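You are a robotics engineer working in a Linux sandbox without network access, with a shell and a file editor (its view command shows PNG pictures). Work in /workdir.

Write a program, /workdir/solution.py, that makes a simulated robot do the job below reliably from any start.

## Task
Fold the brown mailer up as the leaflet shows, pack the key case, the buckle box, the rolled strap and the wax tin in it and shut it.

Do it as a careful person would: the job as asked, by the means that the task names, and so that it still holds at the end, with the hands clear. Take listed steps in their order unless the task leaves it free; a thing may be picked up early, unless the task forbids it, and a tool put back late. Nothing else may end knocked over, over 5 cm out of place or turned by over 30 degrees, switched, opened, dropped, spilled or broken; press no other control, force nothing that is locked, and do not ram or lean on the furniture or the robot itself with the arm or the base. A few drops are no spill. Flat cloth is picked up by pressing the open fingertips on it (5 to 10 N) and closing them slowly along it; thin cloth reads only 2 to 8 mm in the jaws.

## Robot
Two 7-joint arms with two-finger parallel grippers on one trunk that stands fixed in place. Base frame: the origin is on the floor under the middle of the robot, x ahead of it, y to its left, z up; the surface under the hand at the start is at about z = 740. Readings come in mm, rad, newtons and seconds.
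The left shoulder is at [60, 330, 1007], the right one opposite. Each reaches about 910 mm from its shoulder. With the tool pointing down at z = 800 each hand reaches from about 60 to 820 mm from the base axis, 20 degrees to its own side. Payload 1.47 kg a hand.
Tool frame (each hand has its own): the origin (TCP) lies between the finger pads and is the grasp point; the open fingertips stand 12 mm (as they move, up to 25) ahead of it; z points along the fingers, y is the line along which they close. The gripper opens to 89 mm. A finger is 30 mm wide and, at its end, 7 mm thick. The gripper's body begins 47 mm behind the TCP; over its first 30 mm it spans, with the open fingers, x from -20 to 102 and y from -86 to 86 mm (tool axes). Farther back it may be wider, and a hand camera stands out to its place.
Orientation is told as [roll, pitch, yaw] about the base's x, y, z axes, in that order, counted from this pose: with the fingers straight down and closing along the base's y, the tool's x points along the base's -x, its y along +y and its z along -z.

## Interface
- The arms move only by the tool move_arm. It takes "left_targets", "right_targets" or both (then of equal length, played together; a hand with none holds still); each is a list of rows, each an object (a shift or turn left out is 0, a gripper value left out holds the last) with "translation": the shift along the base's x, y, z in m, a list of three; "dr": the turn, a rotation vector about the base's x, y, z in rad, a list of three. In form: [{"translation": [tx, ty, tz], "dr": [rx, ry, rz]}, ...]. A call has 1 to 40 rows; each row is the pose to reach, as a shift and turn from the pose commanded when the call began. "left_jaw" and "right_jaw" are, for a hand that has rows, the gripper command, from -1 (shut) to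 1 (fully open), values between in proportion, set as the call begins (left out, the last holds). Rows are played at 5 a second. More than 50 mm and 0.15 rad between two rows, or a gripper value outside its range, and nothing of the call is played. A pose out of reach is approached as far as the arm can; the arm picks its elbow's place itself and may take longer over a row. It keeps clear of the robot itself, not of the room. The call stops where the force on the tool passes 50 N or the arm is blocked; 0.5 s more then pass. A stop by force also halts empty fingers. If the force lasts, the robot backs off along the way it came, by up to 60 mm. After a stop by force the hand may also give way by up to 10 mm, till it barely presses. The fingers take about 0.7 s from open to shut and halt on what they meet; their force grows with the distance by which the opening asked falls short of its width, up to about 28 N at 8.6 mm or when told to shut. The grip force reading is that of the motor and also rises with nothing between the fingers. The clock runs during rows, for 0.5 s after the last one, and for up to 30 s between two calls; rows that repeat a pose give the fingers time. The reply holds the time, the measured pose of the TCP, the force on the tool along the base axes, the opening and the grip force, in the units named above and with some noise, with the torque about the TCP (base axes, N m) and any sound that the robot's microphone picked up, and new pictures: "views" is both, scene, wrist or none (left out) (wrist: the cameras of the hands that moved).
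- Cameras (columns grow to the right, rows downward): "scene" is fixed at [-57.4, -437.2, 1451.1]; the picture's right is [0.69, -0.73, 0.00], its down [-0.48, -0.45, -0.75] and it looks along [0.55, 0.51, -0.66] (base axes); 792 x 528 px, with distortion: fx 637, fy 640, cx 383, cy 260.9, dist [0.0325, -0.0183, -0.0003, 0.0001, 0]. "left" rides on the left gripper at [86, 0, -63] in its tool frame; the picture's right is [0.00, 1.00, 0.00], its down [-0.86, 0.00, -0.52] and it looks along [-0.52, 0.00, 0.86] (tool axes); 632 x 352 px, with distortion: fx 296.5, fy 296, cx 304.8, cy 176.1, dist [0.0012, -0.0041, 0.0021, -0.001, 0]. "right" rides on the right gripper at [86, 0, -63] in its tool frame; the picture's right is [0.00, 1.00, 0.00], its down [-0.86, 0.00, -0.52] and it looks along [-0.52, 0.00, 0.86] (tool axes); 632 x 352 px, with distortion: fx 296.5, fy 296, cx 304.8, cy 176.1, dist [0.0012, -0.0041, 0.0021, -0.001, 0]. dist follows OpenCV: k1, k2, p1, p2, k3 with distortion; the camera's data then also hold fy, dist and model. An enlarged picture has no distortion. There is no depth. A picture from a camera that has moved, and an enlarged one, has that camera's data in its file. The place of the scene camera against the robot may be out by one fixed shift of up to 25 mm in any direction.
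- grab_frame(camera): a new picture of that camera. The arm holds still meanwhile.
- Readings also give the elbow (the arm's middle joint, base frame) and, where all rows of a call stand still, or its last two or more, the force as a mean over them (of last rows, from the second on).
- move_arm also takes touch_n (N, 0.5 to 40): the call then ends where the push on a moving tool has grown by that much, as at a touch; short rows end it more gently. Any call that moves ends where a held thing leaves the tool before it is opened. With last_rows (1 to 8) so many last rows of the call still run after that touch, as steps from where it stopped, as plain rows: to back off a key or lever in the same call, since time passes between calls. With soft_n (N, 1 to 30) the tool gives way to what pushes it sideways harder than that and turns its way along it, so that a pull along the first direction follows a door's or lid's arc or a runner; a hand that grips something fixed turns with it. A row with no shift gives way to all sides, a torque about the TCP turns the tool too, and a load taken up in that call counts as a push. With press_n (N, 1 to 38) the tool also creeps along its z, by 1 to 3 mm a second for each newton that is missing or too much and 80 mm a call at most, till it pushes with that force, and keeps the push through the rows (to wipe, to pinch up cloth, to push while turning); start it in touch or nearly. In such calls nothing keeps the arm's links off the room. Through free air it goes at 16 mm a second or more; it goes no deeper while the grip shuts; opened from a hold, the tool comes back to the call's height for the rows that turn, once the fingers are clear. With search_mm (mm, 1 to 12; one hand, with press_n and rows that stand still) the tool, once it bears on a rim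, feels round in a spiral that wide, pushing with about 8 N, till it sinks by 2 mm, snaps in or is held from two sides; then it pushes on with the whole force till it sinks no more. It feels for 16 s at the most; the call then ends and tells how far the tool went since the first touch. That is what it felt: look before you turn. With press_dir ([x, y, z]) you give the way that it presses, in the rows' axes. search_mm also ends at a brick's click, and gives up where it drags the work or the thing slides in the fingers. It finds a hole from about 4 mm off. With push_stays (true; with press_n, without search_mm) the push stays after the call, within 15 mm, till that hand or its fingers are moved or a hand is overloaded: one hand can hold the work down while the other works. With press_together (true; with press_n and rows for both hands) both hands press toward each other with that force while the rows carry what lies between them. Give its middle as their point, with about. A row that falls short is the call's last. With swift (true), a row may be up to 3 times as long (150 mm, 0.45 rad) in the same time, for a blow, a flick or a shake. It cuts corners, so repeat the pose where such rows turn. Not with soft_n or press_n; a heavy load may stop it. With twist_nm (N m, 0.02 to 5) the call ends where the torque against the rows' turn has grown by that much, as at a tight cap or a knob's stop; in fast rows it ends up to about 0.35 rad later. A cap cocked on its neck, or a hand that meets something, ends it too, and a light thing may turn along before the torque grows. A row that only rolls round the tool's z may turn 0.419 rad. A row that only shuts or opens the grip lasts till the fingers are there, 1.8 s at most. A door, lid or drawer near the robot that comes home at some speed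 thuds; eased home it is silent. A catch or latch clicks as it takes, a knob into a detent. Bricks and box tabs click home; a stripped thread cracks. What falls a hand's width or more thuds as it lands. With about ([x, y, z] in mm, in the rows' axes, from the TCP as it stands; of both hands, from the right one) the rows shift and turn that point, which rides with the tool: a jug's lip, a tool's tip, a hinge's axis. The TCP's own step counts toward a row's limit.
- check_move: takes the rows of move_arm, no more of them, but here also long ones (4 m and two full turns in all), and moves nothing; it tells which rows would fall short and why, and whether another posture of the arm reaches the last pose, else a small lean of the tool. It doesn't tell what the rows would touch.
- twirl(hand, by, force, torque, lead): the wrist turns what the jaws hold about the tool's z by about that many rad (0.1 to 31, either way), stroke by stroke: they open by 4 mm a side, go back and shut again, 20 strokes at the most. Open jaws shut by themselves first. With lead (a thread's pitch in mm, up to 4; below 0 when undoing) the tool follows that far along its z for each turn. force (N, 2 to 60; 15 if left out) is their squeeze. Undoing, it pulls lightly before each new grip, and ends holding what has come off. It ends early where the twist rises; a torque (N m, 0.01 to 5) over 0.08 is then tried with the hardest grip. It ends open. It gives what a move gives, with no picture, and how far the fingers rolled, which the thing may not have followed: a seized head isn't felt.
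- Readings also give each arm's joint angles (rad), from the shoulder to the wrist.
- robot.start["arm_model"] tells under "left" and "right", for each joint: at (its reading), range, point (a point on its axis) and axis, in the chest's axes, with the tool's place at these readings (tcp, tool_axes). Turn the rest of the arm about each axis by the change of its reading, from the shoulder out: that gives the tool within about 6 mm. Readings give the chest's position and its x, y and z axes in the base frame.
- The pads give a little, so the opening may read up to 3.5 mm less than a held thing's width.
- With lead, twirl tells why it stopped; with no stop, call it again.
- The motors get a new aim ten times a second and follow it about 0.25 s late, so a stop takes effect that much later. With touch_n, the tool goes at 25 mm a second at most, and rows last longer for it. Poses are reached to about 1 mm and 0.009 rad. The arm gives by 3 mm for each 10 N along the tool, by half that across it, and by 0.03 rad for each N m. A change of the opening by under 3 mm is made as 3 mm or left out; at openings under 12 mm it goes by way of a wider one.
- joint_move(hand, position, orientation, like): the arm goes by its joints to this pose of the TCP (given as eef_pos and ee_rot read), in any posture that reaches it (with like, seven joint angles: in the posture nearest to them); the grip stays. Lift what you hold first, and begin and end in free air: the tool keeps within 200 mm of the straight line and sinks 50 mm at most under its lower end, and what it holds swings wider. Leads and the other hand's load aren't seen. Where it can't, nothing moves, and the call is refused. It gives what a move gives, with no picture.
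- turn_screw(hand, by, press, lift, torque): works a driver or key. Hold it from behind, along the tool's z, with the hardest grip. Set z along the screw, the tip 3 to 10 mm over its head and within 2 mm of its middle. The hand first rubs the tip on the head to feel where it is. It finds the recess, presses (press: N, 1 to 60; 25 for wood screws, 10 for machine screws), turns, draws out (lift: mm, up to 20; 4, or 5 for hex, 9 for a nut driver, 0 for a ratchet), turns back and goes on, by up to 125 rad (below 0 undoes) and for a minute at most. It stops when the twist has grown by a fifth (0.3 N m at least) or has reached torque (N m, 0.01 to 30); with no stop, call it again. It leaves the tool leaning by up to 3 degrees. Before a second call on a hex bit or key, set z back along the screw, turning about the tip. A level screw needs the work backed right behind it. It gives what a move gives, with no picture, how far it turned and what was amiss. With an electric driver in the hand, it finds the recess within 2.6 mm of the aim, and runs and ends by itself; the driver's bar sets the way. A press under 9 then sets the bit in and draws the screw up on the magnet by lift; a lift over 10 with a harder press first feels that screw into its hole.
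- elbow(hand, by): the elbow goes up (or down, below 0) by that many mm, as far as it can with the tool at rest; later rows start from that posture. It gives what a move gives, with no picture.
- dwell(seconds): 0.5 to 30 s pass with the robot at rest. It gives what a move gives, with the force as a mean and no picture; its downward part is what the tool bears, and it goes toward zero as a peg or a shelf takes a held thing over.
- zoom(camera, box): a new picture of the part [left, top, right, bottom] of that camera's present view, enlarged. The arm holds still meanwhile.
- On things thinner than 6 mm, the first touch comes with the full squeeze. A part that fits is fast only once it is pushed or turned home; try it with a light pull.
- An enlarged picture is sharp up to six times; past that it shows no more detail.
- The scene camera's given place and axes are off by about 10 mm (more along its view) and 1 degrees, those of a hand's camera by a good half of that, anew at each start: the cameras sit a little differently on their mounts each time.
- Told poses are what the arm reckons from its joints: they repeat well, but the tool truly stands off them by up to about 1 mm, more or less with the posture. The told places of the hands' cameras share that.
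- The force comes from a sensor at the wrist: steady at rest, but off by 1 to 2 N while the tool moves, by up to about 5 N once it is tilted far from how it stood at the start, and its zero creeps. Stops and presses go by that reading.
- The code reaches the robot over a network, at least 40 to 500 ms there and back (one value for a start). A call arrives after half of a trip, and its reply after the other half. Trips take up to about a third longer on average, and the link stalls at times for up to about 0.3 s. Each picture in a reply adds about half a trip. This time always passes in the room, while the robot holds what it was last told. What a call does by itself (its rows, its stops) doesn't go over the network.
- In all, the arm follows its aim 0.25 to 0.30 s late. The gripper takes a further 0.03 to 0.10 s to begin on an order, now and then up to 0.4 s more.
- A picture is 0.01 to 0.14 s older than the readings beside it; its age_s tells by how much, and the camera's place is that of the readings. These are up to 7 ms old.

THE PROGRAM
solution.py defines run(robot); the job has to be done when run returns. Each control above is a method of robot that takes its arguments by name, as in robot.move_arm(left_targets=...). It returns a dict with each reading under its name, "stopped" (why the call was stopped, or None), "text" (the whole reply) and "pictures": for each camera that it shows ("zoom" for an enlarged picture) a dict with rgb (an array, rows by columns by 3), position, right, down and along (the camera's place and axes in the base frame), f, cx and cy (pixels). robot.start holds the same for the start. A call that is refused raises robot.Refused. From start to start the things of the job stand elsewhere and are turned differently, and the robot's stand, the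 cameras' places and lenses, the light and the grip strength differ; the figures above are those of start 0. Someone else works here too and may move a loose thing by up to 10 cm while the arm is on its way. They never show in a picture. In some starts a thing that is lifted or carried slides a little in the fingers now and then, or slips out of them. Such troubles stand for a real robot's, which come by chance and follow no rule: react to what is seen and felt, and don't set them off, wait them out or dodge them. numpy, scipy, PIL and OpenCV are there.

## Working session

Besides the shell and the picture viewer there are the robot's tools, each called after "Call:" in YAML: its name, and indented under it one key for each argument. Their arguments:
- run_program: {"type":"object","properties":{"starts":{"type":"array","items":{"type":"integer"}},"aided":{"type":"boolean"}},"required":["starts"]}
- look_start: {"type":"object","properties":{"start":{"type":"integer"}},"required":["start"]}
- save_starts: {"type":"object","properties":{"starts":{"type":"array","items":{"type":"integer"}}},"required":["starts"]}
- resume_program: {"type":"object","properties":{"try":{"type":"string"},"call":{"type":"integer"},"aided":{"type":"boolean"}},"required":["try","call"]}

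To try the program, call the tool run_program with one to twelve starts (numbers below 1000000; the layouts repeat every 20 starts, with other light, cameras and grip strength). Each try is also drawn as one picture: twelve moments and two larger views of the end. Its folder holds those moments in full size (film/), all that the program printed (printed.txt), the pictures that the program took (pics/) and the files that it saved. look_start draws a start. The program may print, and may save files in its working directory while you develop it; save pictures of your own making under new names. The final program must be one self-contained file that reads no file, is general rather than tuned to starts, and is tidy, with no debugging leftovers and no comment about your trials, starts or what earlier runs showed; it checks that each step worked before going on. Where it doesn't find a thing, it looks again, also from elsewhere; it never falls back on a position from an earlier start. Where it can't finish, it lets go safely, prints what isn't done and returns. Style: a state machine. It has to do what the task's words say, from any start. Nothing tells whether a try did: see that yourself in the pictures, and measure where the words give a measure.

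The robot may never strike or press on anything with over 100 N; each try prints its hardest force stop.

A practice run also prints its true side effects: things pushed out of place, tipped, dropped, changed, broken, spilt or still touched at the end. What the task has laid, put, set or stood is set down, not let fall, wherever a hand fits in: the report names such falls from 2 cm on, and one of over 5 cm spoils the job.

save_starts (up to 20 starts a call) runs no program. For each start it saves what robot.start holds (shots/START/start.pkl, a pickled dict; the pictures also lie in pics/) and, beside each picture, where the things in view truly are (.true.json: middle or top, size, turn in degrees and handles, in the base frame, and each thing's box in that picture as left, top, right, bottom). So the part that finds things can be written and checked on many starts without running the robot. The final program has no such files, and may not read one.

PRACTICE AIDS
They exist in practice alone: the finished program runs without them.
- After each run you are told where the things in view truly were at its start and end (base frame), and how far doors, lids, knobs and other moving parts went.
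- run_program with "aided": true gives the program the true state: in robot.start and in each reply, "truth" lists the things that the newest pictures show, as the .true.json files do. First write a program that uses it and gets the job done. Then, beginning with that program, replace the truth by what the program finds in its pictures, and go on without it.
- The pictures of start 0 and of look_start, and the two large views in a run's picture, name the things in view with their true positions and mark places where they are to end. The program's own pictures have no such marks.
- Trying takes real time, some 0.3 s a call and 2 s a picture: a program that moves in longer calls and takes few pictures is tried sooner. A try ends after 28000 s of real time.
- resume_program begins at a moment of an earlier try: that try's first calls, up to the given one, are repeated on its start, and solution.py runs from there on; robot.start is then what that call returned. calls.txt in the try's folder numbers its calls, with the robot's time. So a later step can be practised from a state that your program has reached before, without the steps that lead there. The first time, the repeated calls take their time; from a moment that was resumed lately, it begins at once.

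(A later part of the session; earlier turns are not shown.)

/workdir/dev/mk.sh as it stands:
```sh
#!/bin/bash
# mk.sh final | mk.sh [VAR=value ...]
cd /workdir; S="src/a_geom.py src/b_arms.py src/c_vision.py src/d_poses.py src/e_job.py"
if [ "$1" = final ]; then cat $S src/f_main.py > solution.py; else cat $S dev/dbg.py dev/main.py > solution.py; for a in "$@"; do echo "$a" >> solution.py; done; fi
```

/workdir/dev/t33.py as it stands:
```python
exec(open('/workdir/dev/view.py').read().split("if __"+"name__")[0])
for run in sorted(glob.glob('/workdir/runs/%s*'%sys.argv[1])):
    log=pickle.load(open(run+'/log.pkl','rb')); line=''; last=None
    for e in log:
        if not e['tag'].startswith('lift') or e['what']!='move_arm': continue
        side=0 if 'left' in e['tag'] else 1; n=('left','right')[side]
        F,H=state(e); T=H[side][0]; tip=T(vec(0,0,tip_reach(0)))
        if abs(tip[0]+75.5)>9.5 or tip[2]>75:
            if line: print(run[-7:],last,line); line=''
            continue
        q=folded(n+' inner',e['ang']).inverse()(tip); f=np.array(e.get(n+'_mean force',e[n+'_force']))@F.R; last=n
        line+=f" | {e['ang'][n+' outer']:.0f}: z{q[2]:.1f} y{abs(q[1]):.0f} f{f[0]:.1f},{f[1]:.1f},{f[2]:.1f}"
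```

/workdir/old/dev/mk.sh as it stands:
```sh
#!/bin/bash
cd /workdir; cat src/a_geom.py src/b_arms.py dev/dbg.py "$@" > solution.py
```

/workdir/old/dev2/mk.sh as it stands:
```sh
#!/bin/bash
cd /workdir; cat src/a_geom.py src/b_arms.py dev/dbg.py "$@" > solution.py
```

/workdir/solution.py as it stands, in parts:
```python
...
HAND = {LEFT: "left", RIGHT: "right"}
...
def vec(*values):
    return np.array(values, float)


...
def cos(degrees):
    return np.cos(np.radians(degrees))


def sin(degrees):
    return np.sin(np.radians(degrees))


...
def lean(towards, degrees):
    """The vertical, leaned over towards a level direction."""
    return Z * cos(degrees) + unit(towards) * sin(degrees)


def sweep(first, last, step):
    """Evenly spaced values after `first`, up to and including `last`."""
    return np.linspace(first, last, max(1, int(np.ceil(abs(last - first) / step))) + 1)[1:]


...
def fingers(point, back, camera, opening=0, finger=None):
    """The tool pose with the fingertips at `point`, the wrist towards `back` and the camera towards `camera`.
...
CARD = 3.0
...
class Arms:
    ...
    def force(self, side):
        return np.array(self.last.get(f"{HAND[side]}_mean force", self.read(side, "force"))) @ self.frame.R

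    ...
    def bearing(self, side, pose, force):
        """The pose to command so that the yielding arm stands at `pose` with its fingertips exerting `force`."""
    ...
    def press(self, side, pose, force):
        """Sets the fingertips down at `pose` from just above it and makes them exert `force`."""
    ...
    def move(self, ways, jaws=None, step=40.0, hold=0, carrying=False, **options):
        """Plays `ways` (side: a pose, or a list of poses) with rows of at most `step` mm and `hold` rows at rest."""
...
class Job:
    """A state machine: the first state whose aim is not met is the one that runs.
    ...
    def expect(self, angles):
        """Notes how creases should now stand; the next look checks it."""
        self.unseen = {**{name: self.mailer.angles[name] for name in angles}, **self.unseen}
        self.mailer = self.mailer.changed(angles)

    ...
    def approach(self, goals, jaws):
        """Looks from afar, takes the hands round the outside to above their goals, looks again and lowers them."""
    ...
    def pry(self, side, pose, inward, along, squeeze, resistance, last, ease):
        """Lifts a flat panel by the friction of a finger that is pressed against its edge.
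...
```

```bash
cd /workdir && cat dev/dbg.py dev/main.py dev/lg.py; cat src/a_geom.py
```

```text
# ---- development aids
import pickle, time, traceback
np.set_printoptions(precision=1, suppress=True, linewidth=200)
def trace(*a):
    with open('trace.txt','a') as f: print(*a,file=f)
def tname(n):
    n=n.replace('brown mailer ','')
    if n in('front wall','back wall'): return n.split()[0]
    if 'tuck' in n: return 'tuck'
    return n.replace(' lid wing',' wing').replace(' outer wall',' outer').replace(' wall top',' top').replace(' inner wall',' inner')
def abbr(k): return ''.join(w[0] for w in k.split()).upper() if ' ' in k else k
class Spy:
    """wraps the robot, logs every call"""
    def __init__(s,robot,n=0):
        s.r=robot; s.start=robot.start; s.Refused=robot.Refused; s.log=[]; s.ang={}; s.box=None; s.things={}; s.n=n; s.tag=''; s.line=(0,); s.job=None; s.t=0; s.shorts=[]
        s.note(robot.start,'start')
    def dump(s): pickle.dump(s.log,open('log.pkl','wb'))
    def note(s,r,what):
        old=dict(s.things)
        for t in r.get('truth',[]):
            if t['name']=='brown mailer': s.box=t
            elif 'now' in t: s.ang[tname(t['name'])]=t['now']
            else: s.things[t['name']]=t
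        for k,t in s.things.items():
            if k in old and 'centre' in t and np.abs(np.subtract(t['centre'],old[k]['centre'])).max()>3 and not(s.job and s.job.held==k): trace('   MOVED',k,old[k]['centre'],'->',t['centre'],t.get('yaw'),t.get('tilt'))
        if 'left_eef_pos' not in r: return
        s.t=r['t']; j=s.job
        e={k:v for k,v in r.items() if k not in('pictures','truth','arm_model')}; e.update(ang=dict(s.ang),box=s.box,things=dict(s.things),n=s.n,tag=s.tag,what=what,belief=(j.mailer.place,j.mailer.angles) if j and j.mailer else None)
        s.log.append(e)
        if s.n%25==0: s.dump()
        M=j.arms.frame.R if j else np.eye(3)
        f=lambda h:' '.join('%.0f'%v for v in np.array(r.get(h+'_mean force',r[h+'_force']))@M)
        prev=s.log[-2]['ang'] if len(s.log)>1 else {}
        ch=' '.join(f"{abbr(k)}={v:.0f}" for k,v in s.ang.items() if abs(v-prev.get(k,0))>1.5)
        bx=f"({s.box['centre'][0]:.0f},{s.box['centre'][1]:.0f},{s.box['centre'][2]-741.5:.0f}) {s.box['yaw']+90:.0f}/{s.box['tilt']}" if s.box else ''
        ex=[l for l in r['text'].split('\n') if any(k in l for k in('out of reach','sound','heard','click','thud'))]
        if any('out of reach' in e for e in ex): s.shorts.append((s.n,s.tag))
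        line=(ch,bx,[np.round(np.array(r[h+'_force'])/3).tolist()+[round(r[h+'_gripper_width']/2)] for h in('left','right')]); same=line[1:]==s.line[1:] and not ch; s.line=line
        if not same or ex or r.get('stopped'):
            trace(f"{s.n} t{r['t']:.0f} L[{f('left')}]w{r['left_gripper_width']:.0f} R[{f('right')}]w{r['right_gripper_width']:.0f} {bx} {ch}",*(['STOP',r['stopped'][:90]] if r.get('stopped') else []),*[e.replace('out of reach, approached as far as the arm can','SHORT')[:170] for e in ex])
    def place(s): return vec(s.box['centre'][0],s.box['centre'][1],(s.box['yaw']+270)%360-180)
    def __getattr__(s,name):
        f=getattr(s.r,name)
        def g(**k):
            s.n+=1
            r=f(**k)
            if name!='check_move': s.note(r,name)
            return r
        return g

GUIDE=False; RESUME=None; STOP=None; GIVEUP=3
class Quit(Exception): pass
class DevJob(Job):
    def __init__(s,robot):
        Job.__init__(s,robot); robot.job=s; s.looks=[]; s.snaps=[]; s.troubles=0; s.shot=[]
    def snap(s):
        P=lambda p:(p.p.tolist(),p.R.tolist())
        return dict(n=s.robot.n,tag=s.robot.tag,mounts={k:v.tolist() for k,v in s.mounts.items()},mailer=s.mailer and (s.mailer.place.tolist(),{k:float(v) for k,v in s.mailer.angles.items()}),unseen={k:float(v) for k,v in s.unseen.items()},
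            places=[s.places[id(k)].tolist() if id(k) in s.places else None for k in (FOR_WALLS,FOR_SIDES,FOR_LID)],goods={k:P(v) for k,v in s.goods.items()},packed=sorted(s.packed),checked=sorted(s.checked),board=list(map(float,s.board)))
    def restore(s,d):
        s.mounts={k:np.array(v) for k,v in d['mounts'].items()}; s.adopt(Mailer(*d['mailer'])); s.unseen=d['unseen']; s.places={id(k):np.array(v) for k,v in zip((FOR_WALLS,FOR_SIDES,FOR_LID),d['places']) if v}
        s.goods={k:Pose(v[0],np.array(v[1])) for k,v in d['goods'].items()}; s.packed=set(d['packed']); s.checked=set(d['checked']); s.board=np.array(d['board'])
        s.room=Room.__new__(Room); s.room.clear,s.room.inland,s.room.free=[cv2.resize(np.array(a,np.float32),TableMap.SHAPE[::-1]) for a in d['room']]
    def save(s):
        s.robot.dump(); pickle.dump(dict(looks=s.looks,snaps=s.snaps,room=s.room and (s.room.clear,s.room.inland,s.room.free*1.0)),open('looks.pkl','wb'))
    def wrap(s,name,f):
        def g():
            s.robot.tag=name; s.snaps.append(s.snap()); s.save(); trace(f'== {name} at call {s.robot.n} t{s.robot.t:.0f}')
            if name==STOP or s.troubles>=GIVEUP: raise Quit()
            try: f()
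            except (Trouble,s.robot.Refused) as e: s.troubles+=1; trace('!! ',repr(e)); print(f'[{s.robot.n}] ',end=''); raise
        return g
    def states(s): return {k:(s.wrap(k,f),met) for k,(f,met) in Job.states(s).items()}
    def recover(s): s.wrap('recover',lambda:Job.recover(s))()
    def view(s,name):
        v=Job.view(s,name); v.n=s.robot.n; s.shot.append((s.robot.n,name)); s.lastviews=(getattr(s,'lastviews',[])+[v])[-2:]
        s.looks.append(dict(kind='view',n=s.robot.n,name=name,tag=s.robot.tag,things=dict(s.robot.things),held=s.held,mount=v.mount,tool=(tool_pose(s.arms.last,RIGHT).p,tool_pose(s.arms.last,RIGHT).R)))
        return v
    def judged(s,f,kind,views=None):
        r=s.robot; before=s.mailer; unseen=dict(s.unseen); s.shot=[(v.n,v.name) for v in views or []]; t=time.process_time(); err=None
        try: f()
        except Trouble as e: err=e
        dt=time.process_time()-t; m=s.mailer
        s.looks.append(dict(kind=kind,shots=s.shot,tag=r.tag,before=before and (before.place,before.angles),unseen=unseen,after=m and (m.place,m.angles),truth=r.box and (r.place(),dict(r.ang)),mounts=dict(s.mounts),err=str(err)))
        if m is not None:
            msg=f'   {kind} {m.place} misfit {m.misfit(views or s.lastviews):.3f} {dt:.1f}s'
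            if r.box:
                d=m.place-r.place(); bad={abbr(k):(round(v),round(r.ang[k])) for k,v in m.angles.items() if abs(v-r.ang.get(k,v))>4}
                msg+=f' err {d} {bad or ""}'
                if GUIDE and (err or np.abs(d[:2]).max()>2.5 or abs(d[2])>1.2):
                    msg+=f' GUIDED {err}'; print(r.n,r.tag,msg); s.adopt(Mailer(r.place(),{**m.angles,**r.ang})); s.unseen={}; err=None
            trace(msg)
        if err: raise err
    def look(s,views): s.judged(lambda:Job.look(s,views),'look',views)
    def measure(s): s.judged(lambda:Job.measure(s),'measure')
    def survey(s): s.judged(lambda:Job.survey(s),'survey')
    def goal_frame(s,st):
        r=Job.goal_frame(s,st); trace('   goal',r[0]); return r
_fg=fit_good
def fit_good(good,views,guess,*a):
    p,sh=_fg(good,views,guess,*a); name=[k for k,g in GOODS.items() if g is good][0]; t=SPY.things.get(name)
    if a and a[0] in((4,0,4,0),(8,8,0,4)) or a and a[0]==(4,4,0,4) and views[0].camera.p[2]<1050: trace(f'   good {name} {p.p} {p.yaw:.1f} share {sh:.2f} moved {p.p-guess.p}',*(['err',p(Z*good.rims[-1][0]/2)-t['centre'],'%.1f'%((p.yaw-t['yaw']+90)%180-90)] if t else []))
    return p,sh
def run(robot):
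    global SPY
    robot=SPY=Spy(robot,RESUME['n'] if RESUME else 0); job=DevJob(robot)
    if RESUME: job.restore(RESUME)
    try: job.run()
    except Quit: pass
    finally:
        job.save(); print('end',robot.tag,'call',robot.n,'t',round(robot.t),'shorts',robot.shorts)
# lg.py RUN a b : print log entries in the true box frame
import sys,pickle,glob
exec(open('/workdir/dev/view.py').read().split("if __name__")[0])
run=sorted(glob.glob('/workdir/runs/%s*'%sys.argv[1]))[-1]; log={e['n']:e for e in pickle.load(open(run+'/log.pkl','rb'))}
for n in range(int(sys.argv[2]),int(sys.argv[3])+1):
    if n not in log: continue
    e=log[n]; F,H=state(e)
    print(n,e['what'],'t%.1f'%e['t'],np.array(e['box']['centre']),e['box']['yaw']+90,*[f"{h} tip{T(vec(0,0,tip_reach(w)))} w{w:.1f} f{np.array(e[k+'_force'])@F.R}" for h,k,(T,w,c) in zip('LR',('left','right'),H)],e.get('stopped') or '')
import re
from collections import Counter, namedtuple
from functools import cached_property, lru_cache, partial

import cv2
import numpy as np
from scipy.spatial.transform import Rotation

# ---------------------------------------------------------------- geometry
# Lengths are in mm and angles in degrees unless a name says otherwise.

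X, Y, Z = np.eye(3)
LEFT, RIGHT = 1, -1
HAND = {LEFT: "left", RIGHT: "right"}
TOOL_DOWN = np.diag([-1.0, 1.0, -1.0])
TABLE = 740.0


def vec(*values):
    return np.array(values, float)


def unit(v):
    return np.asarray(v, float) / np.linalg.norm(v)


def cos(degrees):
    return np.cos(np.radians(degrees))


def sin(degrees):
    return np.sin(np.radians(degrees))


def turn(axis, degrees):
    return cv2.Rodrigues(unit(axis) * np.radians(degrees))[0]


def lean(towards, degrees):
    """The vertical, leaned over towards a level direction."""
    return Z * cos(degrees) + unit(towards) * sin(degrees)


def sweep(first, last, step):
    """Evenly spaced values after `first`, up to and including `last`."""
    return np.linspace(first, last, max(1, int(np.ceil(abs(last - first) / step))) + 1)[1:]


class Pose:
    """A rigid transform."""

    def __init__(self, p=(0, 0, 0), R=np.eye(3)):
        self.p, self.R = np.array(p, float), R

    def __matmul__(self, other):
        return Pose(self.p + self.R @ other.p, self.R @ other.R)

    def __call__(self, points):
        return np.asarray(points, float) @ self.R.T + self.p

    def __add__(self, shift):
        return Pose(self.p + shift, self.R)

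    def __sub__(self, shift):
        return Pose(self.p - shift, self.R)

    def inverse(self):
        return Pose(-self.R.T @ self.p, self.R.T)

    def towards(self, other, part):
        R = Rotation.from_rotvec(part * Rotation.from_matrix(other.R @ self.R.T).as_rotvec()).as_matrix()
        return Pose(self.p + part * (other.p - self.p), R @ self.R)

    @property
    def yaw(self):
        return np.degrees(np.arctan2(self.R[1, 0], self.R[0, 0]))


def level_pose(x, y, z, yaw):
    return Pose((x, y, z), turn(Z, yaw))


def tip_reach(opening):
    """How far the fingertips stand ahead of the TCP."""
    return np.interp(opening, [0, 20, 30, 45, 60, 70, 80, 89], [24.6, 25.4, 25.1, 23.7, 21.2, 18.9, 15.8, 12.2])


def fingers(point, back, camera, opening=0, finger=None):
    """The tool pose with the fingertips at `point`, the wrist towards `back` and the camera towards `camera`.

    `point` is midway between the tips or, where `finger` gives a direction, the inner edge of the tip on that side.
    """
    z = -unit(back)
    x = unit(camera - (camera @ z) * z)
    y = np.cross(z, x)
    across = 0 if finger is None else np.sign(finger @ y) * opening / 2
    return Pose(point - y * across - z * tip_reach(opening), np.column_stack([x, y, z]))


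def viewing(target, back, camera, distance):
    """The tool pose whose camera looks at `target` from `distance` towards `back`, on the hand's side `camera`."""
    eye = fingers(target, back, camera).R
    R = eye @ turn(Y, 31.2)
    return Pose(target - eye[:, 2] * distance - R @ vec(86, 0, -63), R)


# ---------------------------------------------------------------- the mailer
# Its frame lies on the table under the middle of its floor, X towards the lid and Y to the left.

CARD = 3.0


def both_sides(half):
    return half + [(x, -y) for x, y in reversed(half)]


def blank_panels():
    """name: (parent, outward direction, distance of the crease from the middle, outline in the flat blank)"""
    panels = {
        "floor": (None, None, 0, both_sides([(-64, 103), (64, 103)])),
        "front": ("floor", -X, 64, both_sides([(-64, 99.7), (-126.3, 99.7), (-126.3, 11), (-119, 7.8), (-115.5, 1)])),
        "back": ("floor", X, 64, both_sides([(64, 99.7), (127, 99.7)])),
        "lid": ("back", X, 127, both_sides([(127, 92), (252, 92)])),
        "tuck": ("lid", X, 252, both_sides([(252, 87), (286, 87), (294.5, 85.3), (301.5, 80.5), (306.3, 73.5),
                                            (308, 65)])),
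    }
    ear = [(66.5, 100), (66.5, 156), (70, 159.5), (108.7, 159.4), (122.4, 134.2), (124.5, 100)]
    wing = [(128.5, 92), (131, 100), (135.3, 109.2), (142.6, 118.4), (152.7, 127.4), (165.6, 136.2), (182, 145.5),
            (225.4, 145.5), (244.5, 92)]
    inner = [(61, 173), (58, 233.5), (46, 233.5), (44.5, 236), (22.5, 236), (21, 233.5)]
    for side, name in HAND.items():
        def flap(parent, crease, outline, way=1):
            return parent, side * Y, crease, [(x * way, y * side) for x, y in outline]
        panels[name + " front ear"] = flap("front", 100, ear, -1)
        panels[name + " back ear"] = flap("back", 100, ear)
        panels[name + " wing"] = flap("lid", 92, wing)
        panels[name + " outer"] = flap("floor", 103, [(-65, 103), (-65, 166), (65, 166), (65, 103)])
        panels[name + " top"] = flap(name + " outer", 166, [(-61, 166), (-61, 173), (61, 173), (61, 166)])
        panels[name + " inner"] = flap(name + " top", 173, inner + [(-x, y) for x, y in reversed(inner)])
    return panels


PANELS = blank_panels()


def folded(name, angles):
    """Where a panel's points go, from their place in the flat blank, with the creases at these angles."""
    parent, outward, crease, _ = PANELS[name]
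    if parent is None:
        return Pose()
    R = turn(vec(outward[1], -outward[0], 0), angles.get(name, 0.0))
    pivot = outward * crease + Z * CARD / 2
    return folded(parent, angles) @ Pose(pivot - R @ pivot, R)


# ---------------------------------------------------------------- the goods
# radius: of the corners; rims: (height, inset) of the rims of the coloured part; spot: where it is lowered into the box
# (x, y, yaw); end: where it is then slid to, clear of the tuck and where the open hand would not fit (x, y);
# grip: the fingertips' height.

BOARD = TABLE + 9
Good = namedtuple("Good", "length width radius rims spot end grip colour")
GOODS = {
    "key case": Good(75, 50, 8, ((3, 1.5), (12, 0), (19, 4)), (15, -26, 0), (15, -58), 4,
                     lambda v: (v.red > 16) & (v.red < 34) & (v.yellow > 3)),
    "buckle box": Good(60, 40, 2, ((4, 0), (20, 0)), (-15, 30, 0), (-15, 63), 4,
                       lambda v: (abs(v.red) < 3) & (abs(v.yellow - 1.5) < 4) & (v.light > 0.8)),
    "rolled strap": Good(52, 52, 26, ((1, 0), (20, 0)), (28, 14, -20), (28, 14), 4,
                         lambda v: (v.red > 25) & (v.yellow < 2)),
    "wax tin": Good(44, 44, 22, ((11, 1), (18, 1)), (-24, 5, 0), (-15, 5), 8,
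                    lambda v: (v.yellow > 2) & ((v.yellow - v.red > 23) & (v.red < -12) | (v.red * v.light < -16))),
}


def rims(good):
    """Points round the coloured part of a thing, in its own frame."""
    ring = np.array([(cos(a), sin(a), 0) for a in np.arange(7.5, 360, 15)])
    centres = np.sign(ring) * (vec(good.length, good.width, 0) / 2 - good.radius)
    return np.vstack([centres + ring * (good.radius - inset) + Z * height for height, inset in good.rims])
```

```bash
cd /workdir && python3 dev/t33.py 062 | cut -c1-330
```

```text
start60 left  | 0: z11.4 y207 f-0.2,-0.0,-0.2 | 0: z11.4 y207 f-0.2,0.1,-0.2 | 0: z11.5 y207 f-0.3,-0.0,-0.3 | 0: z11.5 y207 f-0.3,0.1,-0.2 | 0: z1.3 y206 f-0.2,0.2,-0.4 | 0: z-1.3 y206 f-0.9,0.7,3.9 | 0: z-0.8 y206 f-4.5,-0.5,0.3 | 0: z-0.7 y206 f-6.1,-0.9,-0.3 | 3: z-0.9 y206 f-6.2,1.6,-0.7 | 7: z-1.3 y206 f-5.1,1.1,-1.0 | 13:
start60 right  | 0: z11.8 y205 f0.4,-0.5,0.5 | 0: z12.2 y205 f-0.2,-0.6,0.5 | 0: z12.3 y205 f-0.2,-0.6,0.3 | 0: z12.3 y205 f-0.1,-0.5,0.2 | 0: z2.6 y205 f-0.2,-0.7,0.3 | 0: z0.4 y205 f-2.6,-1.4,4.8 | 0: z0.7 y206 f-4.7,-0.7,0.1 | 0: z0.7 y206 f-7.5,-1.2,0.3 | 4: z0.5 y206 f-7.0,-0.9,-0.5 | 8: z0.2 y206 f-6.9,-0.5,-1.0 | 13: z-0.
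start61 left  | 0: z-0.8 y205 f-3.1,-0.8,-0.5 | 1: z-0.8 y204 f-4.9,0.7,-0.4 | 0: z-0.5 y205 f-5.9,0.3,-0.4 | 4: z-0.9 y204 f-5.1,0.1,-0.7 | 8: z-1.3 y204 f-5.0,0.1,-1.0 | 13: z0.4 y204 f-5.3,-0.2,-1.7 | 2: z38.5 y197 f-0.6,0.4,-0.2
start61 left  | 2: z-4.1 y204 f-4.1,-1.5,0.1 | 2: z-4.0 y204 f-6.0,0.3,-0.1 | 6: z-4.2 y204 f-5.8,0.4,-0.6 | 10: z-4.5 y204 f-5.6,0.0,-1.1 | 16: z-4.9 y204 f-5.0,0.3,-1.2 | 2: z37.6 y197 f-0.2,0.1,-0.2
start61 left  | 2: z7.5 y207 f-0.2,0.2,-0.1 | 2: z7.5 y207 f-0.4,0.1,0.0 | 2: z7.7 y206 f-0.2,0.3,-0.1 | 2: z7.7 y206 f-0.3,0.2,-0.1 | 2: z-2.1 y205 f0.0,0.3,-0.1 | 2: z-5.3 y206 f-0.3,0.5,2.5 | 2: z-4.7 y204 f-4.4,-1.2,-0.3 | 3: z-4.5 y204 f-6.0,0.6,-0.3 | 6: z-4.8 y204 f-5.9,0.2,-0.8 | 11: z-4.9 y204 f-5.4,-1.7,-0.9 | 16: z-4.
start61 left  | 4: z4.3 y206 f0.1,0.1,-0.4 | 4: z4.3 y206 f-0.0,0.2,-0.4 | 4: z4.4 y206 f0.1,0.2,-0.5 | 4: z4.5 y206 f0.1,0.2,-0.4 | 4: z-5.5 y205 f0.1,0.1,-0.3 | 4: z-8.7 y204 f0.4,0.5,1.4 | 4: z-8.4 y205 f-3.9,-0.2,-0.1 | 5: z-8.2 y205 f-5.3,0.5,-0.3 | 8: z-8.2 y204 f-5.3,-0.1,-0.7 | 12: z-7.8 y202 f-5.1,-0.5,-1.0 | 18: z-7.6 
start61 right  | 0: z11.7 y206 f-0.5,0.2,0.0 | 0: z11.9 y206 f-0.6,0.2,-0.1 | 0: z12.2 y206 f-0.5,-0.1,0.1 | 0: z12.2 y206 f-0.6,0.1,0.0 | 0: z2.0 y205 f-0.6,0.2,-0.1 | 0: z-1.2 y206 f-1.0,-0.0,1.1 | 0: z-1.0 y206 f-5.5,0.5,-0.2 | 0: z-0.8 y206 f-8.5,-0.2,-0.1 | 4: z-1.1 y207 f-8.7,-0.1,-0.8 | 8: z-1.2 y206 f-7.3,0.4,-1.0 | 13: 
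start64 left  | 0: z-0.7 y205 f-3.4,0.1,-0.2 | 0: z-0.7 y205 f-6.0,0.7,-0.2 | 4: z-1.0 y205 f-6.1,-0.1,-0.7 | 8: z-1.2 y205 f-4.8,0.5,-0.6 | 13: z-1.3 y205 f-6.3,1.2,-1.2 | 21: z-1.3 y205 f-5.8,1.1,-1.4 | 32: z-0.8 y205 f-4.5,1.2,-0.8 | 41: z-0.3 y205 f-5.2,0.4,-1.0
start64 right  | 0: z11.8 y205 f-0.1,0.1,-0.1
start64 right  | 0: z-0.5 y204 f0.5,0.1,2.2 | 0: z-0.6 y206 f-5.9,-0.6,0.2 | 0: z-0.5 y206 f-7.4,-0.1,-0.2 | 4: z-0.8 y206 f-7.1,0.1,-0.5 | 7: z-0.9 y206 f-7.0,0.1,-1.2 | 13: z-1.2 y205 f-8.2,-0.8,-0.6 | 21: z-1.3 y205 f-7.1,-0.5,-0.7 | 32: z-1.2 y205 f-6.9,-0.5,-0.8 | 41: z-1.0 y205 f-6.1,-0.5,-0.8
start67 left  | 0: z11.7 y206 f0.1,-0.1,0.3 | 0: z11.8 y206 f0.0,0.0,0.3 | 0: z11.9 y206 f0.1,-0.0,0.2 | 0: z11.9 y206 f0.0,0.0,0.2 | 0: z1.8 y206 f0.2,-0.0,0.1 | 0: z-0.6 y206 f-1.1,0.7,5.5 | 0: z-0.3 y206 f-3.3,-0.6,-0.1 | 1: z-0.3 y206 f-5.9,0.7,-0.1 | 4: z-0.4 y206 f-5.0,1.6,-0.5 | 8: z-0.5 y206 f-5.3,1.1,-0.7 | 13: z-1.0 y2
start67 right  | 0: z12.5 y205 f0.6,-0.2,0.0 | 0: z12.1 y205 f0.4,-0.3,0.0 | 0: z12.1 y205 f0.6,-0.4,-0.1 | 0: z12.1 y205 f0.5,-0.4,-0.2 | 0: z2.5 y205 f0.4,-0.1,-0.1 | 0: z-0.5 y204 f0.3,-0.3,2.9 | 0: z-0.8 y205 f-4.2,0.1,-0.0 | 0: z-0.3 y204 f-7.5,0.5,-0.1 | 4: z-0.3 y204 f-7.0,-0.3,-0.6 | 8: z-0.8 y204 f-7.0,-0.2,-1.3 | 13: z
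start68 left  | 0: z-0.3 y204 f-3.0,-0.0,-0.1 | 1: z-0.1 y204 f-5.7,0.2,-0.0 | 3: z-0.1 y204 f-5.8,-0.8,-0.5 | 8: z-0.5 y204 f-5.7,-0.2,-1.2 | 13: z-0.4 y204 f-4.6,0.3,-1.7 | 0: z29.5 y200 f0.1,0.1,0.0
start68 left  | 0: z-1.9 y205 f-3.3,-0.0,0.0 | 1: z-1.5 y205 f-6.0,0.3,-0.1 | 5: z-2.1 y205 f-5.5,-0.6,-0.7 | 9: z-2.3 y205 f-5.6,-1.1,-1.3 | 14: z-2.6 y205 f-5.6,0.5,-1.3 | 23: z-2.7 y205 f-5.4,0.3,-2.1 | 33: z-2.2 y205 f-6.5,1.0,-1.4 | 42: z-2.0 y205 f-4.6,0.7,-1.3
start68 right  | 0: z12.2 y205 f-0.2,-0.4,-0.2 | 0: z12.5 y205 f-0.4,-0.2,-0.3
start68 right  | 0: z-0.8 y205 f-6.1,-0.6,0.6 | 0: z-0.7 y205 f-7.4,-0.7,0.1 | 3: z-0.5 y206 f-6.9,-0.2,-0.8 | 8: z-1.1 y205 f-6.7,0.0,-1.2 | 12: z-1.1 y205 f-7.7,-0.4,-1.4 | 20: z-0.5 y205 f-6.5,-0.7,-1.6 | 3: z54.1 y192 f0.0,-0.3,0.1
start68 right  | 3: z6.5 y206 f0.4,-0.2,0.1 | 3: z6.2 y206 f0.0,-0.2,-0.1 | 3: z6.6 y206 f0.1,-0.3,0.0 | 3: z6.6 y206 f0.1,-0.3,-0.1 | 3: z-4.1 y205 f0.2,-0.5,-0.2 | 3: z-7.4 y205 f0.1,-0.4,-0.1 | 3: z-6.3 y206 f-5.4,-0.7,0.0 | 4: z-6.4 y206 f-7.3,-0.9,0.1 | 7: z-6.5 y205 f-6.9,-0.4,-0.7 | 12: z-6.9 y205 f-6.5,-0.1,-1.1 | 17: z-
start69 left  | 0: z11.2 y205 f-0.2,0.1,-0.1 | 0: z11.3 y205 f-0.2,0.1,-0.4 | 0: z11.5 y205 f-0.3,-0.0,-0.3 | 0: z11.5 y205 f-0.1,0.3,-0.2 | 0: z1.9 y205 f0.2,0.0,-0.3 | 0: z-0.7 y205 f-0.4,0.6,4.3 | 0: z-0.4 y205 f-3.9,-1.4,-0.4 | 0: z-0.3 y205 f-5.2,0.5,-0.4 | 4: z-0.6 y205 f-4.9,0.4,-0.8 | 8: z-0.6 y205 f-5.0,0.2,-1.2 | 0: z2
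start69 left  | 0: z10.9 y206 f0.0,0.1,0.3 | 0: z11.0 y206 f0.1,0.2,0.2 | 0: z11.1 y206 f0.0,0.0,0.1 | 0: z11.2 y206 f-0.0,0.2,0.1 | 0: z0.7 y206 f0.2,0.3,0.3 | 0: z-0.9 y206 f-1.3,0.9,5.6 | 0: z-0.4 y206 f-4.0,0.5,0.3 | 0: z-0.3 y206 f-5.3,0.2,-0.2 | 4: z-0.6 y206 f-5.2,-0.1,-0.6 | 7: z-0.9 y206 f-5.3,-0.5,-0.9 | 13: z-0.9 y204
start69 right  | 0: z11.7 y207 f0.3,0.1,0.1 | 0: z11.5 y206 f0.5,0.2,-0.2 | 0: z11.7 y206 f0.2,0.0,0.0 | 0: z11.6 y206 f0.1,0.3,-0.1 | 0: z8.2 y206 f-5.6,-2.4,13.2 | 0: z8.2 y206 f-9.0,-4.1,21.9 | 0: z9.8 y207 f0.0,0.2,-0.1 | 0: z11.8 y208 f0.2,0.3,0.0
start69 right  | 0: z11.5 y205 f0.4,-0.0,0.2 | 0: z10.7 y206 f0.2,-0.1,-0.2 | 0: z10.9 y206 f0.1,-0.0,-0.2 | 0: z10.9 y206 f0.2,0.0,0.0 | 0: z8.5 y205 f-5.6,-2.6,13.4 | 0: z8.5 y205 f-9.5,-4.3,21.9 | 0: z9.7 y206 f0.2,0.2,-0.1 | 0: z11.7 y207 f0.0,0.2,0.0
start69 right  | 0: z11.0 y205 f0.2,0.7,-0.4 | 0: z11.1 y206 f-0.1,0.6,-0.2 | 0: z11.2 y206 f0.0,0.4,-0.3 | 0: z11.2 y206 f-0.1,0.6,-0.2 | 0: z8.4 y206 f-5.9,-2.4,13.2 | 0: z8.4 y206 f-9.8,-4.1,21.8 | 0: z9.7 y207 f0.1,0.2,-0.3 | 0: z11.8 y207 f0.1,0.2,-0.3
start69 right  | 0: z11.7 y205 f-0.2,0.1,0.1 | 0: z12.0 y205 f0.1,0.1,0.0 | 0: z12.1 y205 f-0.1,-0.2,-0.2 | 0: z12.2 y205 f-0.2,0.1,0.0 | 0: z8.5 y205 f-5.4,-2.2,12.8 | 0: z8.5 y205 f-8.6,-3.6,19.9 | 0: z10.4 y206 f-0.0,0.2,0.1 | 0: z12.8 y206 f-0.2,0.4,-0.4
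start72 left  | 0: z11.3 y207 f0.2,0.0,0.0 | 0: z11.4 y207 f0.2,0.0,0.1 | 0: z11.5 y207 f0.2,0.2,-0.2 | 0: z11.5 y207 f0.3,0.2,0.0 | 0: z2.0 y206 f0.5,0.2,-0.2 | 0: z-0.9 y206 f-0.4,0.4,2.9 | 0: z-0.3 y207 f-2.8,0.6,-0.3 | 1: z-0.3 y207 f-5.0,0.7,-0.5 | 4: z-0.8 y207 f-5.2,0.2,-0.9 | 8: z-0.7 y207 f-4.2,0.5,-1.1 | 0: z21.4 y205 
start72 left  | 0: z10.2 y208 f0.4,-0.0,-0.3 | 0: z10.3 y208 f0.4,0.1,-0.3 | 0: z10.4 y208 f0.4,-0.0,-0.3 | 0: z10.5 y208 f0.5,0.2,-0.2 | 0: z0.7 y208 f0.4,0.1,-0.1 | 0: z-1.2 y208 f-0.9,0.4,4.7 | 0: z-1.1 y208 f-3.2,0.3,-0.2 | 0: z-1.1 y208 f-6.3,1.0,1.5 | 0: z-1.1 y206 f-6.2,1.0,1.4 | 0: z-1.1 y206 f-4.3,-0.5,0.4 | 0: z-1.1 y2
start73 left  | 0: z11.3 y205 f0.1,0.4,0.3 | 0: z11.3 y206 f-0.2,0.4,0.0 | 0: z11.5 y205 f-0.1,0.1,0.1 | 0: z11.5 y205 f-0.1,0.3,0.2 | 0: z1.3 y205 f0.1,0.4,0.1 | 0: z-0.8 y205 f-3.0,1.1,6.1 | 0: z-0.4 y205 f-3.8,0.6,0.0 | 0: z-0.7 y205 f-5.4,0.8,-0.3 | 4: z-0.7 y205 f-5.7,0.5,-0.6 | 8: z-0.6 y205 f-5.2,0.2,-0.8 | 13: z-0.9 y205
start73 left  | 1: z9.6 y206 f-0.2,-0.0,0.2 | 1: z10.0 y206 f-0.4,-0.1,0.0 | 1: z10.1 y206 f-0.2,0.1,0.0 | 1: z10.1 y206 f-0.1,0.3,0.0 | 1: z-0.3 y206 f-0.1,0.1,0.0 | 1: z-2.1 y206 f-1.6,0.8,5.4 | 0: z-1.5 y206 f-3.6,0.3,-0.2 | 1: z-1.5 y205 f-5.2,0.3,-0.3 | 1: z-1.6 y205 f-5.6,0.6,-0.1 | 4: z-1.7 y205 f-5.2,0.4,-0.7 | 9: z-1.9 
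start73 right  | 0: z-0.2 y206 f-4.2,-1.0,0.4 | 0: z-0.2 y206 f-7.1,-1.2,-0.2 | 3: z-0.1 y206 f-7.3,-1.2,-0.1 | 8: z-0.1 y206 f-6.9,-0.5,-0.7 | 12: z-0.7 y206 f-6.3,-0.9,-1.0 | 21: z-0.7 y205 f-6.9,-0.8,-1.2 | 32: z-0.9 y205 f-7.3,-1.1,-0.3 | 41: z-0.4 y205 f-5.8,-1.0,-1.0
start74 left  | 0: z11.4 y205 f-0.8,0.1,0.3 | 0: z11.4 y205 f-0.6,-0.0,0.3 | 0: z11.6 y205 f-0.7,0.1,0.3 | 0: z11.6 y205 f-0.8,0.2,0.2 | 0: z1.9 y205 f-0.6,-0.2,0.0 | 0: z-0.9 y205 f-0.4,0.7,2.0 | 0: z-0.5 y205 f-4.5,0.6,0.4 | 0: z-0.4 y206 f-5.7,-0.2,0.1 | 1: z-0.2 y204 f-6.0,-0.1,-0.0 | 4: z-0.3 y204 f-4.9,0.1,-0.6 | 8: z-0.8 
start74 right  | 0: z11.9 y204 f0.3,0.3,0.5 | 0: z11.9 y204 f0.2,0.4,0.5 | 0: z12.4 y204 f0.0,0.1,0.5 | 0: z12.4 y204 f0.1,0.2,0.5 | 0: z1.0 y204 f0.2,0.2,0.3 | 0: z-0.6 y204 f-2.2,-0.9,4.6 | 0: z-0.7 y205 f-6.4,-0.4,2.1 | 0: z-0.5 y205 f-5.6,0.9,0.1 | 0: z-0.6 y205 f-7.5,0.4,1.0 | 3: z-0.4 y205 f-7.9,0.7,-0.2 | 7: z-0.7 y205 f-
start75 left  | 0: z11.5 y204 f0.2,-0.1,0.0 | 0: z11.9 y204 f0.2,-0.3,-0.1 | 0: z12.1 y204 f0.2,-0.2,0.2 | 0: z12.1 y204 f0.1,-0.3,0.1 | 0: z1.7 y204 f0.3,-0.2,-0.1 | 0: z-0.9 y203 f-0.5,0.4,4.3 | 0: z-0.7 y204 f-4.4,-0.4,0.1 | 0: z-0.8 y204 f-4.9,-1.1,-0.4 | 0: z-0.6 y204 f-5.9,-0.9,0.4 | 4: z-1.0 y204 f-4.7,1.0,-0.6 | 8: z-1.0
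start75 right  | 0: z11.9 y205 f-0.5,0.1,0.3 | 0: z11.6 y205 f-0.3,0.4,0.3 | 0: z11.8 y205 f-0.3,0.3,0.2 | 0: z11.8 y205 f-0.2,0.3,0.1 | 0: z1.7 y205 f-0.0,0.1,0.1 | 0: z-0.3 y205 f-1.5,-0.5,4.0 | 0: z-0.4 y206 f-7.6,-0.5,1.0 | 3: z-0.4 y206 f-6.4,-0.1,-0.0 | 7: z-0.8 y206 f-6.9,-0.1,-0.5 | 12: z-1.2 y206 f-8.0,-0.7,-0.3 | 21: z
start76 left  | 0: z11.2 y205 f0.1,-0.3,0.2
start76 left  | 0: z-0.9 y205 f-0.9,0.6,5.1 | 0: z-0.4 y206 f-2.9,-0.2,-0.2 | 1: z-0.3 y206 f-5.7,0.1,-0.4 | 4: z-0.7 y205 f-5.0,-0.6,-0.6 | 8: z-0.8 y205 f-5.2,-0.7,-1.0 | 13: z-0.9 y205 f-5.5,0.5,-1.2 | 21: z-1.0 y205 f-5.4,0.6,-1.4 | 32: z-0.8 y205 f-4.3,-0.0,-1.8 | 41: z0.9 y205 f-4.0,0.4,-0.9
start76 right  | 0: z12.5 y205 f-0.4,-0.2,0.3 | 0: z12.6 y205 f-0.6,-0.2,0.1 | 0: z12.8 y205 f-0.4,-0.5,0.2 | 0: z12.8 y205 f-0.6,-0.3,0.0 | 0: z2.3 y205 f-0.4,-0.2,0.1 | 0: z-0.1 y205 f-2.5,-0.7,3.7 | 0: z-0.1 y204 f-4.4,-0.3,-0.3 | 1: z0.2 y204 f-8.2,-0.4,0.1 | 4: z-0.1 y205 f-8.4,-0.3,-0.1 | 8: z-0.3 y205 f-7.1,-0.1,-0.9 | 13
start77 left  | 0: z11.5 y206 f0.0,0.0,0.2 | 0: z11.6 y206 f0.0,0.0,0.1 | 0: z11.7 y206 f-0.1,0.0,0.1 | 0: z11.7 y206 f-0.0,-0.1,0.2 | 0: z1.5 y206 f-0.1,0.1,0.2 | 0: z-1.2 y205 f-0.9,0.3,3.5 | 0: z-1.2 y206 f-5.0,2.0,0.9 | 0: z-1.2 y206 f-5.7,0.8,-0.3 | 4: z-1.3 y206 f-5.5,0.3,-0.4 | 8: z-1.6 y206 f-5.7,0.3,-0.6 | 13: z-2.1 y20
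start77 right  | 0: z12.1 y205 f-0.0,-0.4,0.6 | 0: z12.4 y205 f-0.2,-0.3,0.6 | 0: z12.3 y205 f-0.1,-0.3,0.7 | 0: z12.3 y205 f-0.3,-0.3,0.7 | 0: z2.4 y205 f0.0,-0.3,0.7 | 0: z-0.6 y205 f-1.1,-0.8,2.8 | 0: z0.5 y206 f-4.9,-0.7,1.4 | 0: z0.5 y206 f-6.2,-0.1,0.7 | 0: z0.5 y206 f-7.4,-0.4,0.7 | 4: z0.5 y204 f-7.3,-0.3,-0.1 | 8: z0.3 
start77 right  | 4: z5.2 y205 f-0.3,-0.3,0.5 | 4: z5.3 y206 f-0.3,-0.2,0.5 | 4: z5.5 y206 f-0.3,-0.3,0.5 | 4: z5.5 y205 f-0.3,-0.3,0.5 | 4: z-4.3 y205 f-0.1,-0.4,0.7 | 4: z-7.4 y204 f-0.6,-0.5,2.2 | 4: z-7.1 y205 f-4.5,0.1,0.9 | 4: z-7.1 y205 f-8.0,-0.5,0.9 | 4: z-7.1 y205 f-6.7,-0.2,0.8 | 7: z-7.1 y204 f-6.2,0.4,-0.1 | 11: z-7.
```

```bash
cd /workdir && cat > dev/x3.py <<'EOF'

def spread_on_floor(side):
    return fingers(vec(5, side * 55, CARD + 15.5 * sin(10)), lean(-side * Y, 10), -side * Y, 64)
def lift_side(self, side):
    arms, edge = self.arms, partial(at_side_edge, side)
    floor = spread_on_floor(side)
    self.approach({side: edge(0) + vec(-8, 0, 12), -side: floor + Z * 14}, {side: 0, -side: 64})
    arms.press(-side, floor, vec(-3, 0, -32))
    self.expect({HAND[side] + " outer": 17})
    squeeze = np.clip(0.36 * arms.force(-side)[2], 7.5, 10)
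    self.pry(side, edge, lambda a: X, lambda a: vec(0, -side * sin(a), cos(a)), squeeze, 1.7, 42, 0.9)
    arms.move({side: [arms.bearing(side, edge(a), X * np.interp(a, [18, 30], [0, 5])) for a in sweep(42, 18, 4)]
               + [edge(18) - X * 10]})
    arms.move({side: [edge(18) - X * 10, edge(18) + vec(-10, side * 60, 0)], -side: [floor, floor + Z * 30]}, step=25)
Job.lift_side=lift_side
EOF
dev/mk.sh GIVEUP=3 "STOP='roll the left side in'" && python3 dev/res.py 062_start61 'lift the left side' && cat dev/x3.py >> solution.py; cat dev/res.py
```

```text
062_start61 call 187 lift the left side
# res.py RUN 'state name' [k-th] -> prints call number, appends RESUME to solution.py
import sys,pickle,glob,cv2,numpy as np
run=sorted(glob.glob('/workdir/runs/%s*'%sys.argv[1]))[-1]; D=pickle.load(open(run+'/looks.pkl','rb'))
d=[s for s in D['snaps'] if sys.argv[2] in s['tag']][int(sys.argv[3]) if len(sys.argv)>3 else 0]
d['room']=[np.round(cv2.resize(a,(80,60),interpolation=cv2.INTER_AREA)).astype(int).tolist() for a in D['room']]
open('/workdir/solution.py','a').write('RESUME=%r\n'%d); print(run.split('/')[-1],'call',d['n'],d['tag'])
```

Call:
resume_program:
  try: "062_start61"
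  call: 187
  aided: true

```text
start 61: the program ran to its end; ended at 550 s after 61 calls; force stops 0; side effects: none; picture: runs/064_start61/film.png
truly, at the start (base frame, mm): brown mailer middle [551.0, 246.0, 741.0], turned -128.0 degrees; key case middle [620.0, -257.0, 758.0], turned 160.0 degrees; brown mailer inside top [554.0, 243.0, 743.0], turned -128.0 degrees; buckle box middle [653.0, -171.0, 759.0], turned 160.0 degrees; rolled strap middle [562.0, -138.0, 759.0], turned 160.0 degrees; wax tin middle [525.0, -223.0, 758.0], turned 160.0 degrees; brown mailer right outer wall middle [467.0, 139.0, 741.0], turned to 0.0 degrees (shut 90.0, open 0.0); brown mailer right wall top middle [446.0, 112.0, 741.0], turned to 0.0 degrees (shut 90.0, open 0.0); brown mailer right front ear middle [397.0, 203.0, 741.0], turned to -0.0 degrees (shut 90.0, open 0.0); brown mailer right back ear middle [546.0, 86.0, 741.0], turned to 0.0 degrees (shut 90.0, open 0.0); brown mailer right inner wall middle [425.0, 85.0, 741.0], turned to 0.0 degrees (shut 90.0, open 0.0); brown mailer front wall middle [476.0, 304.0, 741.0], turned to 0.0 degrees (shut 90.0, open 0.0); brown mailer back wall middle [626.0, 187.0, 741.0], turned to -0.0 degrees (shut 90.0, open 0.0); spares board middle [597.0, -193.0, 744.0], turned 160.0 degrees; brown mailer right lid wing middle [630.0, 37.0, 741.0], turned to 0.0 degrees (shut 90.0, open 0.0); brown mailer lid middle [700.0, 129.0, 741.0], turned to 0.0 degrees (shut 90.0, open 0.0)
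truly, at the end (base frame, mm): brown mailer middle [473.0, 210.0, 741.0], turned -73.0 degrees; key case middle [620.0, -257.0, 758.0], turned 160.0 degrees; brown mailer inside top [476.0, 212.0, 743.0], turned -73.0 degrees; buckle box middle [653.0, -171.0, 759.0], turned 160.0 degrees; rolled strap middle [562.0, -138.0, 759.0], turned 160.0 degrees; wax tin middle [525.0, -223.0, 758.0], turned 160.0 degrees; brown mailer right front ear middle [467.0, 99.0, 774.0], turned to 80.8 degrees (shut 90.0, open 0.0); brown mailer right back ear middle [550.0, 125.0, 780.0], turned to 79.7 degrees (shut 90.0, open 0.0); brown mailer front wall middle [409.0, 190.0, 773.0], turned to 85.1 degrees (shut 90.0, open 0.0); brown mailer back wall middle [544.0, 233.0, 771.0], turned to 69.8 degrees (shut 90.0, open 0.0); brown mailer right outer wall middle [513.0, 83.0, 751.0], turned to 17.5 degrees (shut 90.0, open 0.0); brown mailer right inner wall middle [532.0, 20.0, 773.0], turned to 0.9 degrees (shut 90.0, open 0.0); brown mailer right wall top middle [523.0, 51.0, 762.0], turned to 0.8 degrees (shut 90.0, open 0.0); brown mailer lid middle [571.0, 241.0, 861.0], turned to 3.8 degrees (shut 90.0, open 0.0); brown mailer right lid wing middle [606.0, 131.0, 862.0], turned to 0.0 degrees (shut 90.0, open 0.0); brown mailer left front ear middle [405.0, 298.0, 774.0], turned to 81.5 degrees (shut 90.0, open 0.0)
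truly, parts that move: brown mailer right outer wall turns from 90 (shut) to 0 (open) degrees: 0 at the start, 0 to 42 on the way, 17.5 at the end; brown mailer right wall top turns from 90 (shut) to 0 (open) degrees: 0 at the start, -0.6 to 2.9 on the way, 0.8 at the end; brown mailer right front ear turns from 90 (shut) to 0 (open) degrees: -0 at the start, -0 to 80.9 on the way, 80.8 at the end; brown mailer right back ear turns from 90 (shut) to 0 (open) degrees: 0 at the start, 0 to 79.8 on the way, 79.7 at the end; brown mailer right inner wall turns from 90 (shut) to 0 (open) degrees: 0 at the start, 0 to 1.6 on the way, 0.9 at the end; brown mailer front wall turns from 90 (shut) to 0 (open) degrees: 0 at the start, 0 to 85.2 on the way, 85.1 at the end; brown mailer back wall turns from 90 (shut) to 0 (open) degrees: -0 at the start, -0 to 69.9 on the way, 69.8 at the end; brown mailer right lid wing turns from 90 (shut) to 0 (open) degrees: 0 at the start, 0 to 0 on the way, 0 at the end
end roll the left side in call 248 t 550 shorts []
```

```bash
cd /workdir && cut -c1-200 runs/064_start61/trace.txt | grep -v look; python3 dev/view.py run=064_start61 204 212 233 241
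```

```text
187 t433 L[0 0 0]w0 R[-0 -0 0]w0 (471,210,-0) 18/0 LFE=82 LBE=81 front=85 back=70 RBE=80 lid=4
== lift the left side at call 187 t433
188 t436 L[0 0 -0]w0 R[-0 -0 0]w0 (471,210,-0) 18/0 RFE=81
197 t451 L[0 0 -0]w0 R[-0 -0 0]w64 (471,210,-0) 18/0 
202 t457 L[-0 1 -0]w0 R[-1 -0 17]w66 (471,210,-0) 18/0 
203 t459 L[0 0 0]w0 R[1 -0 21]w67 (471,210,-0) 18/0 
205 t462 L[-2 1 5]w0 R[1 -0 21]w67 (471,210,-0) 18/0 
206 t465 L[-6 1 -0]w0 R[1 -0 21]w67 (471,210,-0) 18/0 
208 t468 L[-7 3 0]w0 R[2 -0 21]w67 (471,210,-0) 18/0 
209 t470 L[-7 2 -0]w0 R[2 -0 21]w67 (471,210,-0) 18/0 LO=4
210 t472 L[-7 2 -1]w0 R[2 0 21]w67 (471,210,-0) 17/0 LO=8
211 t474 L[-6 2 -1]w0 R[3 0 20]w67 (472,210,-0) 17/0 LO=14 LT=2
212 t477 L[-6 1 -1]w0 R[3 0 20]w67 (472,210,-0) 17/0 LO=23
213 t479 L[-6 0 -2]w0 R[3 0 20]w67 (472,210,-0) 17/0 LO=34
214 t482 L[-6 1 -1]w0 R[3 0 20]w67 (472,211,-0) 17/0 LO=43
216 t487 L[0 0 0]w0 R[3 0 20]w67 (472,211,-0) 17/0 LO=18 LT=1
217 t489 L[-0 0 -0]w0 R[-1 -0 -0]w64 (472,210,-0) 17/0  STOP stopped in row 5 (right hand): the held thing left the tool; the commanded pose is now the
== lift the right side at call 218 t491
228 t511 L[-0 0 -0]w64 R[-1 -0 -0]w0 (472,210,-0) 17/0 
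233 t518 L[1 -0 22]w67 R[-1 -0 -0]w0 (472,210,-0) 17/0 
234 t519 L[2 1 32]w70 R[-1 -0 -0]w0 (472,210,-0) 17/0 
236 t523 L[2 1 32]w70 R[-0 -0 2]w0 (472,210,-0) 17/0 
237 t525 L[2 1 32]w69 R[-9 -1 2]w0 (472,210,-0) 17/0 
238 t527 L[2 1 32]w69 R[-10 -1 1]w0 (472,210,-0) 17/0 
239 t529 L[2 1 32]w69 R[-9 -1 -0]w0 (472,210,-0) 17/0 RO=3
240 t531 L[3 1 31]w69 R[-10 -1 -1]w0 (472,210,-0) 17/0 RO=7
241 t533 L[3 1 31]w69 R[-10 -1 -1]w0 (472,210,-0) 17/0 RT=2 RO=13
242 t535 L[3 0 31]w69 R[-10 -1 -0]w0 (473,210,-0) 17/0 RO=22
243 t538 L[3 -0 31]w69 R[-9 -0 -2]w0 (473,210,-0) 17/0 RO=33
244 t540 L[3 -0 31]w69 R[-9 0 -2]w0 (473,210,-0) 17/0 RO=42
245 t544 L[3 -0 31]w69 R[-9 -0 -2]w0 (473,210,-0) 18/0 
246 t546 L[3 -0 31]w69 R[-1 -0 -0]w0 (473,210,-0) 18/0 RT=1 RO=18
247 t548 L[-0 0 0]w64 R[-1 -0 -0]w0 (473,210,-0) 17/0  STOP stopped in row 5 (left hand): the held thing left the tool; the commanded pose is now the 
== roll the left side in at call 248 t550
204 lift the left side {'left front ear': 81.5, 'left back ear': 80.7, 'front': 85.2, 'back': 69.9, 'left top': 1.1, 'right back ear': 79.8, 'lid': 3.9, 'left wing': 1.3, 'right front ear': 80.8}
   L tip [-84.3 204.3   1.9] [(1.9, 'plate-1', 'table'), (1.9, 'plate1', 'table')]
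   R tip [ 2.2 53.9  3.3] [(-1.8, 'plate-1', 'floor'), (-1.6, 'plate1', 'floor'), (0.8, 'plate-1', 'table'), (1.0, 'plate1', 'table'), (3.2, 'link1', 'front')]
   gap (np.float64(63.4), 'body', 'blackbox')
212 lift the left side {'left front ear': 81.5, 'left back ear': 80.7, 'front': 85.2, 'left outer': 23.0, 'back': 69.9, 'left top': 3.2, 'right back ear': 79.8, 'lid': 3.9, 'left inner': 1.8, 'left wing': 1.2, 'right front ear': 80.8}
   L tip [-74.2 195.7  40.6] [(-2.6, 'plate1', 'left inner'), (-2.0, 'plate-1', 'left inner')]
   R tip [ 2.3 53.6  3.4] [(-1.7, 'plate1', 'floor'), (-1.5, 'plate-1', 'floor'), (0.8, 'plate1', 'table'), (1.1, 'plate-1', 'table'), (3.0, 'link1', 'front')]
   gap (np.float64(58.6), 'body', 'blackbox')
233 lift the right side {'left front ear': 81.5, 'left back ear': 80.7, 'front': 85.2, 'left outer': 18.1, 'back': 69.9, 'right back ear': 79.7, 'lid': 3.9, 'left wing': 1.2, 'right front ear': 80.8}
   L tip [  2.5 -55.2   4.4] [(-0.7, 'plate-1', 'floor'), (-0.5, 'plate1', 'floor'), (1.8, 'plate-1', 'table'), (2.0, 'plate1', 'table'), (3.5, 'link-1', 'front')]
   R tip [ -85.1 -204.1   12.3] []
   gap (np.float64(63.5), 'blackbox', 'body')
241 lift the right side {'left front ear': 81.5, 'left back ear': 80.7, 'front': 85.2, 'right top': 2.2, 'left outer': 18.1, 'back': 69.9, 'right outer': 12.6, 'right back ear': 79.7, 'lid': 3.9, 'left wing': 1.2, 'right front ear': 80.8}
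   L tip [  3.3 -55.4   4.3] [(-1.1, 'plate-1', 'floor'), (-0.6, 'plate1', 'floor'), (1.5, 'plate-1', 'table'), (1.9, 'plate1', 'table'), (3.4, 'link-1', 'front')]
   R tip [ -73.9 -203.    23.4] [(-2.6, 'plate-1', 'right inner'), (-2.3, 'plate1', 'right inner')]
   gap (np.float64(61.3), 'blackbox', 'body')
```

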